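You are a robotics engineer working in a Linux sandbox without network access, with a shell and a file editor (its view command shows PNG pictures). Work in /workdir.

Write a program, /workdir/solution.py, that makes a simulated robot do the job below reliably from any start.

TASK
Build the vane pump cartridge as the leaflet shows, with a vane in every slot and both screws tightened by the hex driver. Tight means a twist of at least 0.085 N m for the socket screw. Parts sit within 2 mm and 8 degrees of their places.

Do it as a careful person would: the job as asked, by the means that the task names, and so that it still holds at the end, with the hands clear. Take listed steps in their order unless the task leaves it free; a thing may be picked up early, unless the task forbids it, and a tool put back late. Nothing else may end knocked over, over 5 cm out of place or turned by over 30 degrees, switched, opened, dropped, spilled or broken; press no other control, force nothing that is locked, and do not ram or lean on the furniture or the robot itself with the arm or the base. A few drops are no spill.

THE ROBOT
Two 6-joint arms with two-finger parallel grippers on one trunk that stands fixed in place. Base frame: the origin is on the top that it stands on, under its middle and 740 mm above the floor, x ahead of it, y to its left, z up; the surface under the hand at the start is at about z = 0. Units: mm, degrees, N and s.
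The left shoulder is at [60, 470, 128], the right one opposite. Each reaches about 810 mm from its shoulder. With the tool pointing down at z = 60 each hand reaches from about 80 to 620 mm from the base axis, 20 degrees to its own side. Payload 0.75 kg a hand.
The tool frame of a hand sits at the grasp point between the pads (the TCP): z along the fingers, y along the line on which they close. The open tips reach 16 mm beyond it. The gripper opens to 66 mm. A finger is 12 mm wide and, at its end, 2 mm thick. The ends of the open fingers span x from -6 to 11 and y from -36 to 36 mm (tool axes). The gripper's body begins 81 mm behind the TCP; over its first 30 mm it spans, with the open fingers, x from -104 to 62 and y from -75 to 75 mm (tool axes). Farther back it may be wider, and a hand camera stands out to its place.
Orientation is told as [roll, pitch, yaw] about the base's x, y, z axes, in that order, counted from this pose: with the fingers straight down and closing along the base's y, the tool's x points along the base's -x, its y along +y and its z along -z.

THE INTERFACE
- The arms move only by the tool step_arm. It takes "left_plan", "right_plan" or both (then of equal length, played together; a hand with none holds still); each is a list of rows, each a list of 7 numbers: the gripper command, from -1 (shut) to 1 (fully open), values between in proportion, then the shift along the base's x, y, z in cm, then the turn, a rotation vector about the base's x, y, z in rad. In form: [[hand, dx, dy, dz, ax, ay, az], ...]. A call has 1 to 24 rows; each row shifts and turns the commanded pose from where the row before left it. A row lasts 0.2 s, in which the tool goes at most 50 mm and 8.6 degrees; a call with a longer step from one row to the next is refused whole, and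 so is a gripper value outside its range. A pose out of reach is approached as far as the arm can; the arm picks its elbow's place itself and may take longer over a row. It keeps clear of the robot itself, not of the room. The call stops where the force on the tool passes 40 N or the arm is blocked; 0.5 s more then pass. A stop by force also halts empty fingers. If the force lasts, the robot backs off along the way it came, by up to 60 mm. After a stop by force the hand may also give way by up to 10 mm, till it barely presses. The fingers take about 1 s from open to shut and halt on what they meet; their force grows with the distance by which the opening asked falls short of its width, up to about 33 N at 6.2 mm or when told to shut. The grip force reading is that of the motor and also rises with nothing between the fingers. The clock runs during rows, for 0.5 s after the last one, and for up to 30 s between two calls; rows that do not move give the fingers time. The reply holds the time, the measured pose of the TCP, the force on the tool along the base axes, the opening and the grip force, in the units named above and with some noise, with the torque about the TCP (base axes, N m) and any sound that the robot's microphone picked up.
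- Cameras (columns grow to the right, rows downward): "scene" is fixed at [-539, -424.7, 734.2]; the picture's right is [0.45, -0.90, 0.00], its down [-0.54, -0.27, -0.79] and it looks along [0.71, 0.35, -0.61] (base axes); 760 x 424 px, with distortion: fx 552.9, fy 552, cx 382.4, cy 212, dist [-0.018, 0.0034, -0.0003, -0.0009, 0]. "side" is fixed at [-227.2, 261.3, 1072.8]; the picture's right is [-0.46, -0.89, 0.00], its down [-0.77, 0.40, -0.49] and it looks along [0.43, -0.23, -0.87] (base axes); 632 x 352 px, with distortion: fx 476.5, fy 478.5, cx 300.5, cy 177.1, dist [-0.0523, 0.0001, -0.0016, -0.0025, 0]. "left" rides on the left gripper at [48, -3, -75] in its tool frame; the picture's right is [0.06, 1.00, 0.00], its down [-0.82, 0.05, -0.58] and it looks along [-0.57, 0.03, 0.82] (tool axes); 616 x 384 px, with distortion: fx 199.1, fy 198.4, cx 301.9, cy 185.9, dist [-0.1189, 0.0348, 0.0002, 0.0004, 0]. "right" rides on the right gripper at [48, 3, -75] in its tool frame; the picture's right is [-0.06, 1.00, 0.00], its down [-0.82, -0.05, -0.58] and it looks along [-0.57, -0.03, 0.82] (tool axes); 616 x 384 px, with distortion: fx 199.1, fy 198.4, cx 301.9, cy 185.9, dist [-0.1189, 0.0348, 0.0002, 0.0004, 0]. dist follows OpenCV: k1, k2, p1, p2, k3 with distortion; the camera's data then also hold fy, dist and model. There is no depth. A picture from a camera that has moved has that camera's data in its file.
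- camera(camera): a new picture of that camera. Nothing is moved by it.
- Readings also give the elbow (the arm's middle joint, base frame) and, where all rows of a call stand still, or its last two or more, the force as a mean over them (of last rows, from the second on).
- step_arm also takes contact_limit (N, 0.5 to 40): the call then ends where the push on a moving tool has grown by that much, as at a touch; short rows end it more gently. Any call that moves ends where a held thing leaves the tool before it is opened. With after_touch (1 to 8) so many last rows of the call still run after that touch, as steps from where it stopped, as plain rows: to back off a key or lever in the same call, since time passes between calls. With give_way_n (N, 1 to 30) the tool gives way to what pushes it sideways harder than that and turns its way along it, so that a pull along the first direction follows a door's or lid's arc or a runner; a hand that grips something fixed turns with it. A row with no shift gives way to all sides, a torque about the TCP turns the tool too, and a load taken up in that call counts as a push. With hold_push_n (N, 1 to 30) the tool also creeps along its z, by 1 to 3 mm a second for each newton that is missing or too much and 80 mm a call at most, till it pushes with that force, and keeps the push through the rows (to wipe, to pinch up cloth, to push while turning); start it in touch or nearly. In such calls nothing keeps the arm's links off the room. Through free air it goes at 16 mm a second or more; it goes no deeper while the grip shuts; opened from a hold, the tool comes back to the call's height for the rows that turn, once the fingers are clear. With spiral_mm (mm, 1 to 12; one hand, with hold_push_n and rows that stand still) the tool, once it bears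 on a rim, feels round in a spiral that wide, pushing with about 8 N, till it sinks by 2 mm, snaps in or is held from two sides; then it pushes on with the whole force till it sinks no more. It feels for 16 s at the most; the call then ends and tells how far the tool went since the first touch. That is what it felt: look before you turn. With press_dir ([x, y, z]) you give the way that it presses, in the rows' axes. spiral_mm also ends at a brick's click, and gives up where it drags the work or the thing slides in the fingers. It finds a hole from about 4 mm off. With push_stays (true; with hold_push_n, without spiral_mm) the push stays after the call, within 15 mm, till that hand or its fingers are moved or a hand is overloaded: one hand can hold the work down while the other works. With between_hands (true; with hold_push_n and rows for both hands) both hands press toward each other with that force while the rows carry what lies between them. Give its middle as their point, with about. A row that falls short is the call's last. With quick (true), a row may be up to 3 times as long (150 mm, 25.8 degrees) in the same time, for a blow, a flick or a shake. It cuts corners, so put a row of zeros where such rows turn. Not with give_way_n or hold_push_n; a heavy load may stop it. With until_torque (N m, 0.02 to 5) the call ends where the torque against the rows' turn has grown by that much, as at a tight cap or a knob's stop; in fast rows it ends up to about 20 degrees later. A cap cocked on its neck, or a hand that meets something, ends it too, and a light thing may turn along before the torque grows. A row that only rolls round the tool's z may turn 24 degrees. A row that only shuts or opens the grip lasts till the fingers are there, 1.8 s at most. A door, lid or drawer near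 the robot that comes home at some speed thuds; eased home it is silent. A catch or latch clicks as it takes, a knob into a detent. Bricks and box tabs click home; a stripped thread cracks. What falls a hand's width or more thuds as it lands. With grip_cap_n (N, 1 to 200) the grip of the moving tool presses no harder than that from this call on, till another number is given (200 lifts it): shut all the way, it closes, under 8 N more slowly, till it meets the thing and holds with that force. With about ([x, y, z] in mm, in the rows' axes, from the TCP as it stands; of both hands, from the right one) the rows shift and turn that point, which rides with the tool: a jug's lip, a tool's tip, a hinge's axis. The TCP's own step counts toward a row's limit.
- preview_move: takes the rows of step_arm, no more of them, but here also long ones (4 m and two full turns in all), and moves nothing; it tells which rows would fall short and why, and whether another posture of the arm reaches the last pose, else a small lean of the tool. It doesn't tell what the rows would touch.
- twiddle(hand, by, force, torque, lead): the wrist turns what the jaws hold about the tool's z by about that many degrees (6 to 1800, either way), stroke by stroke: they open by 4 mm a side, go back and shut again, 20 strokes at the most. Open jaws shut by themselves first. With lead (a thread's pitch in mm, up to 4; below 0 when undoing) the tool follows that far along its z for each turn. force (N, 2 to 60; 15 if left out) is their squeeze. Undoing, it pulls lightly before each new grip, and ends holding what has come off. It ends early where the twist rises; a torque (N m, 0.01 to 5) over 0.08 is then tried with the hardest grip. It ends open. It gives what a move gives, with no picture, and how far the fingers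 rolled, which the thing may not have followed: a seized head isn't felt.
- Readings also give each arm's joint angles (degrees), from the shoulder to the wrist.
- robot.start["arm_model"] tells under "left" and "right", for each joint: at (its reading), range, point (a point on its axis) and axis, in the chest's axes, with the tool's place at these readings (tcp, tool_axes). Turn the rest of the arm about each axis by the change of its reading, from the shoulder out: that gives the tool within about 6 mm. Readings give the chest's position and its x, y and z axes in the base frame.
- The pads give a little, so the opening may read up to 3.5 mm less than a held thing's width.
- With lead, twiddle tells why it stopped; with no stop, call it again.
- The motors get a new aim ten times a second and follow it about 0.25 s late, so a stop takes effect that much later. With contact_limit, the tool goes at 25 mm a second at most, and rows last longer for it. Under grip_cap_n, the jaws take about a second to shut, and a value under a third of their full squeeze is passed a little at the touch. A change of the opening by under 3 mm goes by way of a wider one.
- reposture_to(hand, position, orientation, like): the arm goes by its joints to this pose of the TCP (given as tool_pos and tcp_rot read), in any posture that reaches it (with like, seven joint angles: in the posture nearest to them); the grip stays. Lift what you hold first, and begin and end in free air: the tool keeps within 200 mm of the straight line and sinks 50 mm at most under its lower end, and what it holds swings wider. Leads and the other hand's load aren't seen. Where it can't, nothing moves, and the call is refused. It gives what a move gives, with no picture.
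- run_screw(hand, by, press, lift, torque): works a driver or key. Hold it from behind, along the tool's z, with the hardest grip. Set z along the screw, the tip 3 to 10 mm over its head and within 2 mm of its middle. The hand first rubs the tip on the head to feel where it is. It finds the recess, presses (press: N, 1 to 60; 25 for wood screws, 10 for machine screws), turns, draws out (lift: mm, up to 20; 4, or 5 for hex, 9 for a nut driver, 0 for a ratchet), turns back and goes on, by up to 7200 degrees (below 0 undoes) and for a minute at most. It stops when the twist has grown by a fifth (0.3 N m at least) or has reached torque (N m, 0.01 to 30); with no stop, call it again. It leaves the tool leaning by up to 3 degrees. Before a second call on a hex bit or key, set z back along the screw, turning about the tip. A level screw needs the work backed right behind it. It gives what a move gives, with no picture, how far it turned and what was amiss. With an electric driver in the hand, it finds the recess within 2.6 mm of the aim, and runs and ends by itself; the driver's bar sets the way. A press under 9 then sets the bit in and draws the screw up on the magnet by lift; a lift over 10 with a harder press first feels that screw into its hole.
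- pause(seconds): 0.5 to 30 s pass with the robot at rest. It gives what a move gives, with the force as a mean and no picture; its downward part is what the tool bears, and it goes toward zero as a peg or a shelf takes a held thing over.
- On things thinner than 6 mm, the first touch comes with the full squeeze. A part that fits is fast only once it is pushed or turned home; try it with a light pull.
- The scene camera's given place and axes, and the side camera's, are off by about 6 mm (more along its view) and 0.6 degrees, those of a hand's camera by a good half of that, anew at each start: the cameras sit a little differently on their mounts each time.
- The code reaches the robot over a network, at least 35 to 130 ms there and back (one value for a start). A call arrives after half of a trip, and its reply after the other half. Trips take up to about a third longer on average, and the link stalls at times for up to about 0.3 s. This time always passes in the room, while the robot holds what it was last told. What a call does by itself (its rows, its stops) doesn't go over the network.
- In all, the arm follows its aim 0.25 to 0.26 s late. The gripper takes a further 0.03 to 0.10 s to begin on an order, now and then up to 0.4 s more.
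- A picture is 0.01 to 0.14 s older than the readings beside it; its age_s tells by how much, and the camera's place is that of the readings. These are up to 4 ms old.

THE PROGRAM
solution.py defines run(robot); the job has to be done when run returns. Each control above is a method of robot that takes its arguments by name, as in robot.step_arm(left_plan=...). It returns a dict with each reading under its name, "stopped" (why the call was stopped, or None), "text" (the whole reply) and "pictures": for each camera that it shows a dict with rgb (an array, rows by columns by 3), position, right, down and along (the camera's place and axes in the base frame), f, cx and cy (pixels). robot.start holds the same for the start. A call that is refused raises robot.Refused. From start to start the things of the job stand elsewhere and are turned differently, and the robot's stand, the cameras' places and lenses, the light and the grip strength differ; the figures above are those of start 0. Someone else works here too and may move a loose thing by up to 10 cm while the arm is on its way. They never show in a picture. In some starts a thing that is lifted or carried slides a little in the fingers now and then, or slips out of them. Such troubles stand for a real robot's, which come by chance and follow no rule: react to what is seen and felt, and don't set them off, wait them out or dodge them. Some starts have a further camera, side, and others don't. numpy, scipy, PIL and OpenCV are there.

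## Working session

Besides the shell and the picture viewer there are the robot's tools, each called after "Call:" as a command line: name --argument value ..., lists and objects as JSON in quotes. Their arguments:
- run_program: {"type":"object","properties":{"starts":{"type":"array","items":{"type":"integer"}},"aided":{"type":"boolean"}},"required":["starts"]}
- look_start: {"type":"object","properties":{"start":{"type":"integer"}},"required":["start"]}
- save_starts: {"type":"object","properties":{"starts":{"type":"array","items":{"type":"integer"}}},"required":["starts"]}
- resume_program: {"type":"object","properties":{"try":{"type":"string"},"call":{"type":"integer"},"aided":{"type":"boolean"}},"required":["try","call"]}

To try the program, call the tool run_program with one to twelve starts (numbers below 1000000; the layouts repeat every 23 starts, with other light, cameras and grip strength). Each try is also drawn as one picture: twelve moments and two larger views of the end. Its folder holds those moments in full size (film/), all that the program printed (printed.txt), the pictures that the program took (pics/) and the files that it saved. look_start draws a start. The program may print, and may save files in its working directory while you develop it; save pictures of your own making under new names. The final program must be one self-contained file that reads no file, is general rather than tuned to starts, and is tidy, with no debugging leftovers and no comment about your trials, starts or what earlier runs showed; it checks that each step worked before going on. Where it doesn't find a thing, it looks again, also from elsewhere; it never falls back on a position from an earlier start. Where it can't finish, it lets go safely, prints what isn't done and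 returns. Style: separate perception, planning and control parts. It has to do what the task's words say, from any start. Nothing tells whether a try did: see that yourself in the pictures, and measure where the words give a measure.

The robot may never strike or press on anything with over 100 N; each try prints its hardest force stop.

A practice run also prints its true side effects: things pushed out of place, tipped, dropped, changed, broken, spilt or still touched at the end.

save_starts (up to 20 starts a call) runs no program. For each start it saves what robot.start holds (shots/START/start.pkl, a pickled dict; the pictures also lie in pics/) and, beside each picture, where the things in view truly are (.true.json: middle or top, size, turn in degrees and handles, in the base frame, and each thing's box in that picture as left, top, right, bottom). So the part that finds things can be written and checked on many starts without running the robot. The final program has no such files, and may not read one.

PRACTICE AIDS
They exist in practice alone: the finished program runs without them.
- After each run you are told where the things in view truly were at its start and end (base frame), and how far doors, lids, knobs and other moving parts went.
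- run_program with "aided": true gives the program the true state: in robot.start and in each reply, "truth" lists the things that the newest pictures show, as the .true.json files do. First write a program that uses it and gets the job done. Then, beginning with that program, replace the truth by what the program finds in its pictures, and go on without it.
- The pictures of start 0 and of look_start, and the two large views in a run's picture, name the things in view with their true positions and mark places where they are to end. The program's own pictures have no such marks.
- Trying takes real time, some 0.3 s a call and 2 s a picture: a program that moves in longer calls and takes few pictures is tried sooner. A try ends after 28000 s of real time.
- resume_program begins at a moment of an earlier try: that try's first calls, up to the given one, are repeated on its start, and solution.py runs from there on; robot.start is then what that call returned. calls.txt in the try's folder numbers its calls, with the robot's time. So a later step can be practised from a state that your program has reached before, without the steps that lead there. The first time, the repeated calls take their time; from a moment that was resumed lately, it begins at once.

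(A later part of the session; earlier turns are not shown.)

View /workdir/v/a.png

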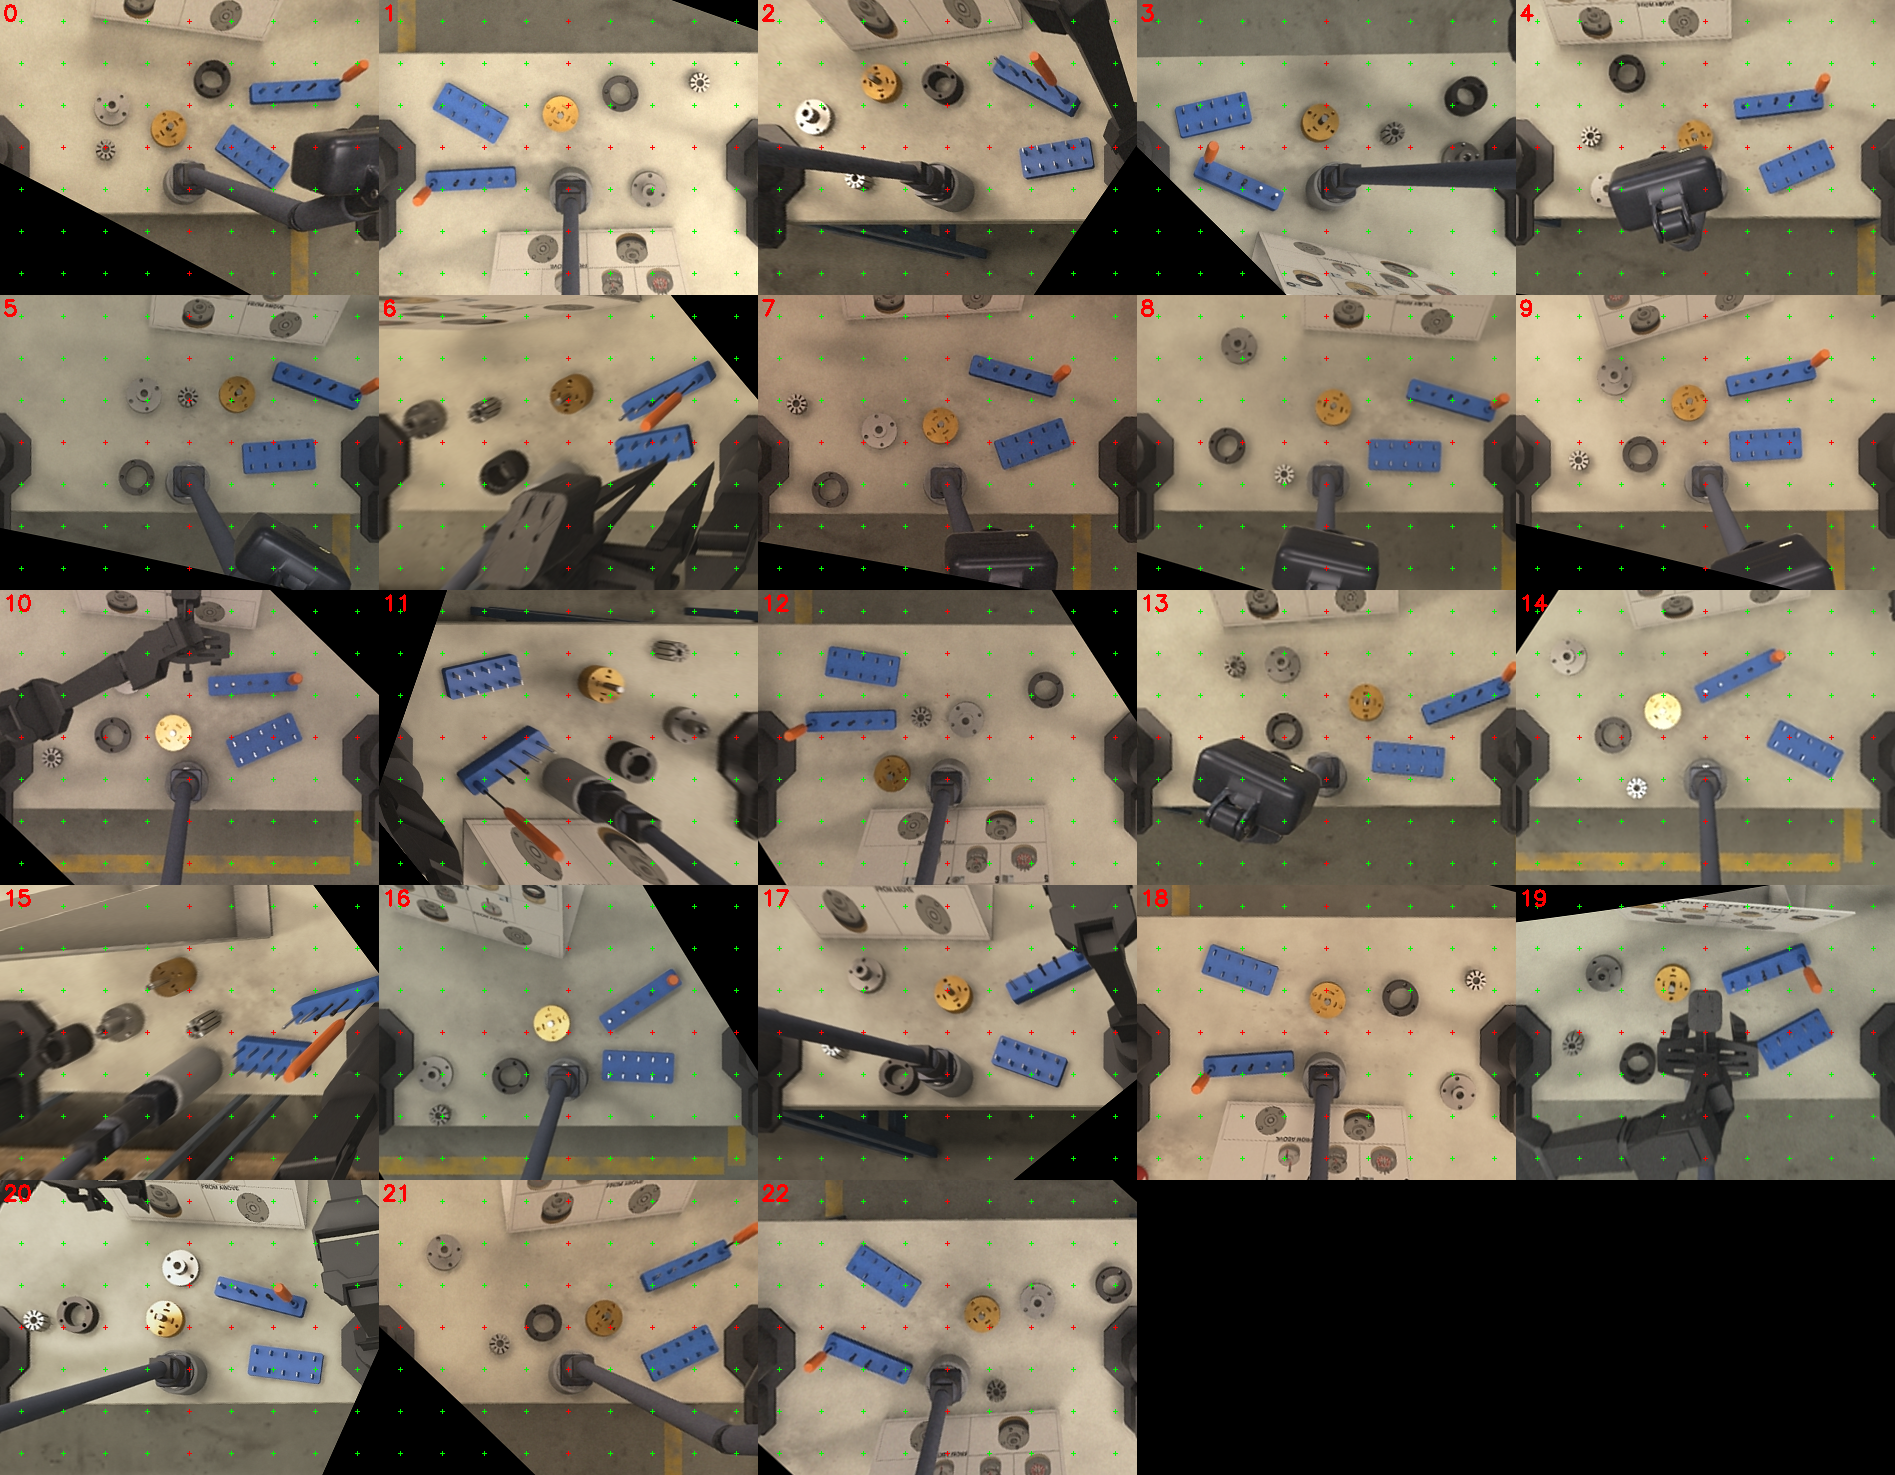

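```bash
cd /workdir && ls -la . dev runs && cat dev/kin.py dev/base0.py
```

```text
.:
total 48
drwxr-xr-x  8 agent agent 4096 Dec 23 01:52 .
drwxr-xr-x 22 root  root  4096 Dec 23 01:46 ..
drwxr-xr-x  2 agent agent 4096 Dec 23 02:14 dev
-rw-r--r--  1 agent agent  855 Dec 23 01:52 mm.py
-rw-r--r--  1 agent agent 1009 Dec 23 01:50 mont.py
drwxr-xr-x  2 agent agent 4096 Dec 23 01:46 pics
drwxr-xr-x  9 agent agent 4096 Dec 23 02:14 runs
drwxr-xr-x 25 agent agent 4096 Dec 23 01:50 shots
-rw-r--r--  1 agent agent 4912 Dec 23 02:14 solution.py
drwxr-xr-x  3 agent agent 4096 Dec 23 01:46 start0
drwxr-xr-x  2 agent agent 4096 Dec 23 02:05 v

dev:
total 76
drwxr-xr-x 2 agent agent 4096 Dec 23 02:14 .
drwxr-xr-x 8 agent agent 4096 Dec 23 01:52 ..
-rw-r--r-- 1 agent agent 1031 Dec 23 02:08 a1.py
-rw-r--r-- 1 agent agent 1815 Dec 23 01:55 base0.py
-rw-r--r-- 1 agent agent  821 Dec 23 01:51 e1.py
-rw-r--r-- 1 agent agent 1268 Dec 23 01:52 e2.py
-rw-r--r-- 1 agent agent 1552 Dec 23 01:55 e3.py
-rw-r--r-- 1 agent agent 2715 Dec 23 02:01 e4.py
-rw-r--r-- 1 agent agent 1078 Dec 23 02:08 e5.py
-rw-r--r-- 1 agent agent 1516 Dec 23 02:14 e6.py
-rw-r--r-- 1 agent agent 1575 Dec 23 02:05 geo.py
-rw-r--r-- 1 agent agent 1581 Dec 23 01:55 kin.py
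-rw-r--r-- 1 agent agent 4862 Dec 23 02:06 meas.py
-rw-r--r-- 1 agent agent  924 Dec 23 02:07 meas2.py
-rw-r--r-- 1 agent agent 2658 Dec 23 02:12 meas3.py
-rw-r--r-- 1 agent agent 1533 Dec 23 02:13 meas4.py
-rw-r--r-- 1 agent agent 1390 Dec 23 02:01 plot.py
-rw-r--r-- 1 agent agent  492 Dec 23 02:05 tools.py

runs:
total 36
drwxr-xr-x 9 agent agent 4096 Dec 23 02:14 .
drwxr-xr-x 8 agent agent 4096 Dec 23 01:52 ..
drwxr-xr-x 4 agent agent 4096 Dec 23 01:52 003_start0
drwxr-xr-x 4 agent agent 4096 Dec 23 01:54 004_start0
drwxr-xr-x 4 agent agent 4096 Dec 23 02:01 005_start0
drwxr-xr-x 4 agent agent 4096 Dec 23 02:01 005_start7
drwxr-xr-x 4 agent agent 4096 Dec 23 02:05 006_start0
drwxr-xr-x 4 agent agent 4096 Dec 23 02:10 007_start0
drwxr-xr-x 4 agent agent 4096 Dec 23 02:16 008_start7
import numpy as np
from scipy.spatial.transform import Rotation as Rot
np.set_printoptions(suppress=True,precision=2,linewidth=200)
R0=np.diag([-1.,1,-1])
def rpy2R(r): return Rot.from_euler('xyz',r,degrees=True).as_matrix()@R0
def R2rpy(R): return Rot.from_matrix(R@R0.T).as_euler('xyz',degrees=True)
def Rx(a):
    c,s=np.cos(np.radians(a)),np.sin(np.radians(a)); return np.array([[1,0,0],[0,c,-s],[0,s,c]])
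def Ry(a):
    c,s=np.cos(np.radians(a)),np.sin(np.radians(a)); return np.array([[c,0,s],[0,1,0],[-s,0,c]])
def Rz(a):
    c,s=np.cos(np.radians(a)),np.sin(np.radians(a)); return np.array([[c,-s,0],[s,c,0],[0,0,1]])
SH={'left':np.array([60,470,128.]),'right':np.array([60,-470,128.])}
L1,A1,L2,L3=305.94,11.31,300.,200.
TOOL=np.array([[0,0,1.],[0,1,0],[-1,0,0]])
def own(h,j):
    s=1 if h=='right' else -1
    return np.array([s*j[0],j[1],j[3],s*j[4],j[5],s*j[6]])
def fk(h,q):
    Ra=Rz(q[0]); e=SH[h]+Ra@Ry(q[1]+A1)@[0,0,L1]
    Rb=Ra@Ry(q[1]+q[2]-90); w=e+Rb[:,0]*L2
    Rc=Rb@Rx(q[3])@Ry(q[4])@Rx(q[5])
    return w+Rc[:,0]*L3,Rc@TOOL
def ik(h,p,R,near=None):
    w=p-R[:,2]*L3-SH[h]; q0=np.degrees(np.arctan2(w[1],w[0])); r=np.hypot(w[0],w[1]); d=np.hypot(r,w[2])
    a=np.degrees(np.arctan2(r,w[2])-np.arccos(np.clip((L1*L1+d*d-L2*L2)/(2*L1*d),-1,1)))
    g=180-np.degrees(np.arccos(np.clip((L1*L1+L2*L2-d*d)/(2*L1*L2),-1,1)))
    q1=a-A1; q2=g+A1
    M=(Rz(q0)@Ry(q1+q2-90)).T@R@TOOL.T
    q4=np.degrees(np.arccos(np.clip(M[0,0],-1,1))); q3=np.degrees(np.arctan2(M[1,0],-M[2,0])); q5=np.degrees(np.arctan2(M[0,1],M[0,2]))
    return np.array([q0,q1,q2,q3,q4,q5])
import cv2, pickle, time
class Bot:
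    def __init__(s,robot):
        s.r=robot; s.last=robot.start; s.g={'left':1.,'right':1.}; s.log=[]
        s.cmd={h:s.pose(h) for h in s.g}
    def pose(s,h): return np.array(s.last[h+'_tool_pos'],float),rpy2R(s.last[h+'_tcp_rot'])
    def q(s,h): return ik(h,*s.pose(h))
    def step(s,h,rows,**k):
        s.last=s.r.step_arm(**{h+'_plan':[list(map(float,r)) for r in rows]},**k)
        p,R=s.cmd[h]
        for r in rows: p=p+np.array(r[1:4])*10; R=Rot.from_rotvec(r[4:7]).as_matrix()@R
        s.cmd[h]=(p,R)
        if s.last['stopped'] or any('out of reach' in a for a in s.last):
            print('   !!',s.last['stopped'],[v for a,v in s.last.items() if 'out of reach' in a]); s.cmd[h]=s.pose(h)
        s.log.append(('step',h,rows,k,s.last,s.cmd[h])); return s.last
    def path(s,h,poses,**k):
        p0,Ra=s.cmd[h]; rows=[]
        for p,R in poses:
            rows.append([s.g[h],*((p-p0)/10),*Rot.from_matrix(R@Ra.T).as_rotvec()]); p0,Ra=p,R
        for i in range(0,len(rows),24): s.step(h,rows[i:i+24],**k)
    def goto(s,h,p,R,v=35,w=7,quiet=False,**k):
        p0,Ra=s.cmd[h]; d=np.array(p)-p0; rv=Rot.from_matrix(R@Ra.T).as_rotvec()
        n=int(max(1,np.ceil(np.linalg.norm(d)/v),np.ceil(np.degrees(np.linalg.norm(rv))/w)))
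        rows=[[s.g[h],*(d/n/10),*(rv/n)]]*n
        for i in range(0,n,24): s.step(h,rows[i:i+24],**k)
        p1,R1=s.pose(h)
        if not quiet: print('goto',h,np.round(p),'err',np.round(p1-p,1),np.round(np.degrees(Rot.from_matrix(R1@R.T).as_rotvec()),1),s.last['stopped'],s.last[h+'_contact_force'],s.last['t'],s.last[h+'_joint angles'])
    def cam(s,c,tag=''):
        time.sleep(.3)
        r=s.r.camera(camera=c); s.log.append(('cam',c,r,s.last,tag)); return r
    def save(s): pickle.dump(s.log,open('log.pkl','wb'))
```

```bash
cd /workdir && cat dev/geo.py dev/meas.py dev/tools.py mm.py; cat dev/e6.py
```

```text
exec(open('/workdir/dev/tools.py').read())
from scipy.optimize import least_squares
from scipy.ndimage import map_coordinates
def T(R=np.eye(3),p=(0,0,0)):
    M=np.eye(4);M[:3,:3]=R;M[:3,3]=p;return M
def tw(v): return T(Rot.from_rotvec(v[3:],degrees=True).as_matrix(),v[:3])
def untw(M): return np.r_[M[:3,3],Rot.from_matrix(M[:3,:3]).as_rotvec(degrees=True)]
inv=np.linalg.inv
def ap(M,P): return P@M[:3,:3].T+M[:3,3]
def camT(p): return T(Rot.from_matrix(np.c_[p['right'],p['down'],p['along']]).as_matrix(),p['position'])
def proj(p,X):
    x,y=X[...,0]/X[...,2],X[...,1]/X[...,2];k1,k2,p1,p2,k3=p['dist'];r=x*x+y*y;g=1+r*(k1+r*(k2+r*k3))
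    return np.stack([p['f']*(x*g+2*p1*x*y+p2*(r+2*x*x))+p['cx'],p['fy']*(y*g+p1*(r+2*y*y)+2*p2*x*y)+p['cy']],-1)
def rect(p,M,z,ext,sc):
    xs=np.arange(-ext[0],ext[0]+1e-6,1/sc);ys=np.arange(ext[1],-ext[1]-1e-6,-1/sc);X,Y=np.meshgrid(xs,ys)
    uv=proj(p,ap(M,np.stack([X,Y,X*0+z],-1))).astype(np.float32)
    return cv2.remap(np.ascontiguousarray(p['rgb'][...,::-1]),uv[...,0],uv[...,1],cv2.INTER_CUBIC)
def gridon(im,ext,sc,st=10):
    im=im.copy()
    for x in np.arange(-(ext[0]//st)*st,ext[0]+1,st):
        for y in np.arange(-(ext[1]//st)*st,ext[1]+1,st): cv2.drawMarker(im,(int(round((x+ext[0])*sc)),int(round((ext[1]-y)*sc))),(0,0,255) if x==0 or y==0 else (0,255,0),0,5,1)
    return im
OBJ={'port':('port plate',12),'ring':('cam ring',20),'top':('top plate',10),'rotor':('slotted rotor',20)}
def trueT(s,n):
    t=[t for t in s['truth'] if t['name']==n][0]; return T(Rz(t['yaw']),[*t['centre'][:2],t['foot_top_z'][0]])
exec(open('/workdir/dev/geo.py').read())
def circ(cx,cy,r,z,n,r2=None):
    a=np.arange(n)*2*np.pi/n; r2=r if r2 is None else r2; rr=(r+r2)/2+(r-r2)/2*np.cos(2*a)
    return np.c_[cx+rr*np.cos(a),cy+rr*np.sin(a),z+0*a,-np.sin(a),np.cos(a),0*a]
def line(a,b,n):
    a,b=np.array(a,float),np.array(b,float);t=(np.arange(n)+.5)/n; return np.c_[a+t[:,None]*(b-a),np.tile((b-a)/np.linalg.norm(b-a),(n,1))]
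def pol(r,a): return r*np.cos(np.radians(a)),r*np.sin(np.radians(a))
def arc(r,a0,a1,z,n):
    a=np.radians(a0+(a1-a0)*(np.arange(n)+.5)/n); return np.c_[r*np.cos(a),r*np.sin(a),z+0*a,-np.sin(a),np.cos(a),0*a]
def rot(E,a): return np.c_[E[:,:3]@Rz(a).T,E[:,3:]@Rz(a).T]
def holes(g,z): return [circ(*pol(g['Rp'],42+k),g['rp'],z,16) for k in(0,180)]+[circ(*pol(g['Rs'],g['as']+k),g['rs'],z,14) for k in(0,180)]
def m_port(g):
    z=12;E=[circ(0,0,42,z,100)]+holes(g,z)+[circ(0,0,g['rt'],g['zt'],20)]
    for k in range(4): E+=[arc(g[r],g['pa']-10+90*k,g['pa']+10+90*k,z,5) for r in('pi','po')]+[line([*pol(g['pi']+1,g['pa']+s*g['pw']+90*k),z],[*pol(g['po']-1,g['pa']+s*g['pw']+90*k),z],2) for s in(-1,1)]
    return np.vstack(E)
def m_ring(g): return np.vstack([circ(0,0,42,20,100),circ(0,0,g['a'],20,70,g['b']),circ(0,0,g['a0'],g['z0'],70,g['b0'])]+holes(g,20))
def m_top(g): return np.vstack([circ(0,0,42,g['z'],100),circ(0,0,g['hub'],23,50),circ(0,0,g['bore'],23,30)]+holes(g,g['z']))
def m_rotor(g):
    E=[circ(0,0,g['bore'],20,30)]
    for k in range(10): E+=[rot(e,36*k) for e in (arc(23.4,9,27,20,5),line([13,g['w'],20],[22,g['w'],20],6),line([13,-g['w'],20],[22,-g['w'],20],6),line([g['ri'],-1,20],[g['ri'],1,20],2))]
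    return np.vstack(E)
def box(a,b,c,z,n,m): return [line([-a+c,s*b,z],[a-c,s*b,z],n) for s in(-1,1)]+[line([s*a,-b+c,z],[s*a,b-c,z],m) for s in(-1,1)]+[line([s*a,t*(b-c),z],[s*(a-c),t*b,z],3) for s in(-1,1) for t in(-1,1)]
def m_tray(g):
    E=box(85,36,g['c'],10,50,24)
    for i in range(5):
        for j in(-1,1):
            x,y=(i-2)*34,j*21
            E+=[line([x+s*g['t'],y-4,g['z']],[x+s*g['t'],y+4,g['z']],4) for s in(-1,1)]+[line([x-.5,y+s*g['w'],g['z']],[x+.5,y+s*g['w'],g['z']],1) for s in(-1,1)]
    return np.vstack(E)
def search(p,M,E,rng):
    im=cv2.GaussianBlur(p['rgb'].astype(np.float32),(0,0),.6)
    uv=proj(p,ap(M,E[:,:3]));t=proj(p,ap(M,E[:,:3]+.1*E[:,3:]))-uv;t/=np.linalg.norm(t,axis=1)[:,None];n=np.c_[-t[:,1],t[:,0]]
    s=np.arange(-rng-1,rng+1.01,.25)
    pr=0
    for o in(-1,0,1):
        Q=(uv[:,None]+s[None,:,None]*n[:,None]+o*t[:,None]).astype(np.float32); pr=pr+cv2.remap(im,Q[...,0],Q[...,1],cv2.INTER_CUBIC)/3
    g=np.linalg.norm(pr[:,4:]-pr[:,:-4],axis=2);s=s[2:-2]
    pk=(g[:,1:-1]>=g[:,2:])&(g[:,1:-1]>g[:,:-2]);sc=g[:,1:-1]*pk*np.exp(-.5*(s[1:-1]/rng)**2);k=sc.argmax(1)+1;i=np.arange(len(k))
    d=s[k]+.25*.5*(g[i,k-1]-g[i,k+1])/np.minimum(g[i,k-1]-2*g[i,k]+g[i,k+1],-1e-6)
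    ok=(sc.max(1)>5)&(uv[:,1]>3)&(uv[:,0]>3)&(uv[:,0]<612)&((uv[:,1]<140+.4*(abs(uv[:,0]-305)-60))|(abs(uv[:,0]-305)<56))
    return uv+d[:,None]*n,n,ok
def fitall(S,model,g0,Ms):
    keys=list(g0);g=np.array([g0[k] for k in keys],float)
    for it,rng in enumerate((10,8,6,4,3,3,2,2,1.5,1.5)):
        free=it>=4
        E=model(dict(zip(keys,g)));C=[search(s['pic'],M,E,rng) for s,M in zip(S,Ms)]
        def res(x):
            E=model(dict(zip(keys,g+x[:len(g)]*free)));r=[x[:len(g)]*.1]
            for i,(s,M,(q,n,ok)) in enumerate(zip(S,Ms,C)):
                v=x[len(g)+6*i:][:6]; r+=[((proj(s['pic'],ap(M@tw(v),E[ok,:3]))-q[ok])*n[ok]).sum(1),v*np.array([0,0,.3,2,2,.5])*(1 if it<3 else .02)]
            return np.concatenate(r)
        o=least_squares(res,np.zeros(len(g)+6*len(S)),loss='cauchy',f_scale=rng/4,max_nfev=15);x=o.x
        g=g+x[:len(g)]*free;Ms=[M@tw(x[len(g)+6*i:][:6]) for i,M in enumerate(Ms)]
    print({k:round(float(v),2) for k,v in zip(keys,g)},'mad',np.median(abs(o.fun)).round(3))
    return dict(zip(keys,g)),Ms
if __name__=='__main__':
    S=shots('006_start0');H=dict(Rp=35,Rs=35,rp=4.9,rs=4);H['as']=117;ims=[]
    for tag,m,g0 in(('port',m_port,dict(H,rt=6.3,zt=32,pi=20,po=25,pa=45,pw=18)),('ring',m_ring,dict(H,a=28,b=25,a0=27,b0=24,z0=0)),('top',m_top,dict(H,z=10,hub=17,bore=8.3)),('rotor',m_rotor,dict(bore=8.3,w=2.3,ri=12)),('tray',m_tray,dict(c=4,t=1.2,w=5.3,z=24))):
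        A=[s for s in S if s['tag']==tag][:4 if tag=='tray' else 6]
        W=trueT(A[0],OBJ[tag][0]) if tag in OBJ else T(Rz(-125),[64.1,-163.5,0])
        g,Ms=fitall(A,m,g0,[inv(camT(s['pic']))@W for s in A])
        for s,M in zip(A,Ms):
            C=W@inv(M);C0=camT(s['pic']);print('   ',C[:3,3]-C0[:3,3],untw(C@inv(C0))[3:])
        z=dict(port=12,ring=20,top=g.get('z'),rotor=20,tray=24)[tag];e=26 if tag=='rotor' else 45;sc=280/e
        ims.append(gridon(np.mean([rect(s['pic'],M,z,(e,e),sc) for s,M in list(zip(A,Ms))[:4]],0).astype(np.uint8),(e,e),sc,5))
    grid(ims,3,'v/a.png')
exec(open('/workdir/dev/kin.py').read()); exec(open('/workdir/dev/plot.py').read())
import pickle
def shots(run,tag=None):
    L=pickle.load(open(f'/workdir/runs/{run}/log.pkl','rb'))
    return [dict(h=e[1],pic=e[2]['pictures'][e[1]],rd=e[3],tag=e[4],truth=e[2].get('truth')) for e in L if e[0]=='cam' and (tag is None or e[4].startswith(tag))]
def crop(im,box,sc): return cv2.resize(np.ascontiguousarray(im[box[1]:box[3],box[0]:box[2],::-1]),None,fx=sc,fy=sc,interpolation=cv2.INTER_CUBIC)
import sys,cv2,numpy as np
# mm.py out cols scale [rot] files...
out,cols,sc=sys.argv[1],int(sys.argv[2]),float(sys.argv[3]); fs=sys.argv[4:]
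rot=False; crop=None
if fs[0]=='rot': rot=True; fs=fs[1:]
if fs[0].startswith('crop='): crop=list(map(int,fs[0][5:].split(','))); fs=fs[1:]
ims=[]
for f in fs:
    im=cv2.imread(f)
    if crop: im=im[crop[1]:crop[3],crop[0]:crop[2]]
    if rot: im=im[::-1,::-1]
    im=cv2.resize(im,None,fx=sc,fy=sc,interpolation=cv2.INTER_CUBIC if sc>1 else cv2.INTER_AREA).copy()
    cv2.putText(im,f.split('/')[-1][:-4],(3,14),0,.45,(0,255,255),1); ims.append(im)
H=max(i.shape[0] for i in ims);W=max(i.shape[1] for i in ims)
ims=[np.pad(i,((0,H-i.shape[0]),(0,W-i.shape[1]),(0,0))) for i in ims]
while len(ims)%cols: ims.append(ims[0]*0)
cv2.imwrite(out,np.vstack([np.hstack(ims[i:i+cols]) for i in range(0,len(ims),cols)]))
def run(robot):
    b=Bot(robot); out={}
    P={'right':np.array([170,30,120.]),'left':np.array([260,270,120.])}
    b.goto('right',[200,-150,250],rpy2R([0,0,40]))
    b.goto('right',P['right'],rpy2R([0,0,0])); b.goto('left',P['left'],rpy2R([0,0,0]))
    F={h:Rz(np.degrees(np.arctan2(*(P[h]-SH[h])[1::-1]))) for h in P}
    cur=np.zeros(3)
    def go(pts):
        nonlocal cur
        D=np.diff(np.vstack([cur,pts]),axis=0); cur=np.array(pts[-1],float)
        r=robot.step_arm(**{h+'_plan':[[1.,*map(float,F[h]@d/10),0,0,0] for d in D] for h in P})
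        return np.array([F[h].T@(np.array(r[h+'_tool_pos'])-P[h])-cur for h in P])
    rng=np.random.default_rng(1)
    def L(o,fr): return np.array(fr)[:,None]*np.array(o,float)
    a=np.arange(9)*np.pi/2;rr=np.linspace(5,0,9)
    paths={'up':L([0,0,24],[1,.6,.3,0,0]),'-r+t':L([-6,6,24],[1,.6,.3,0,0]),'+r+t':L([6,6,24],[1,.6,.3,0,0]),'lat':L([-5,5,0],[1,1,0,0]),'lat+':L([5,5,0],[1,1,0,0]),'latslow':L([-6,6,0],[1,.75,.5,.25,0,0]),'big':L([-15,15,15],[1,1,0,0]),'spiral':np.c_[rr*np.cos(a),rr*np.sin(a),0*a]}
    for n,pa in paths.items():
        E=[]
        for i in range(9):
            t=rng.normal(size=3)*[.8,.8,.5]
            e1=go(t+pa); e2=go(t+L([0,0,-5],[.5,1])); E.append(np.c_[e1,e2-e1])
            if 'lat' in n or n=='spiral': go(t+L([0,0,20],[1,.5,0]))
        E=np.array(E[1:]);out[n]=E
        for k in range(2): print('%8s'%n,'far ' if k==0 else 'near','mean',E[:,k].mean(0),'std',E[:,k].std(0))
    pickle.dump(out,open('out.pkl','wb'))
```

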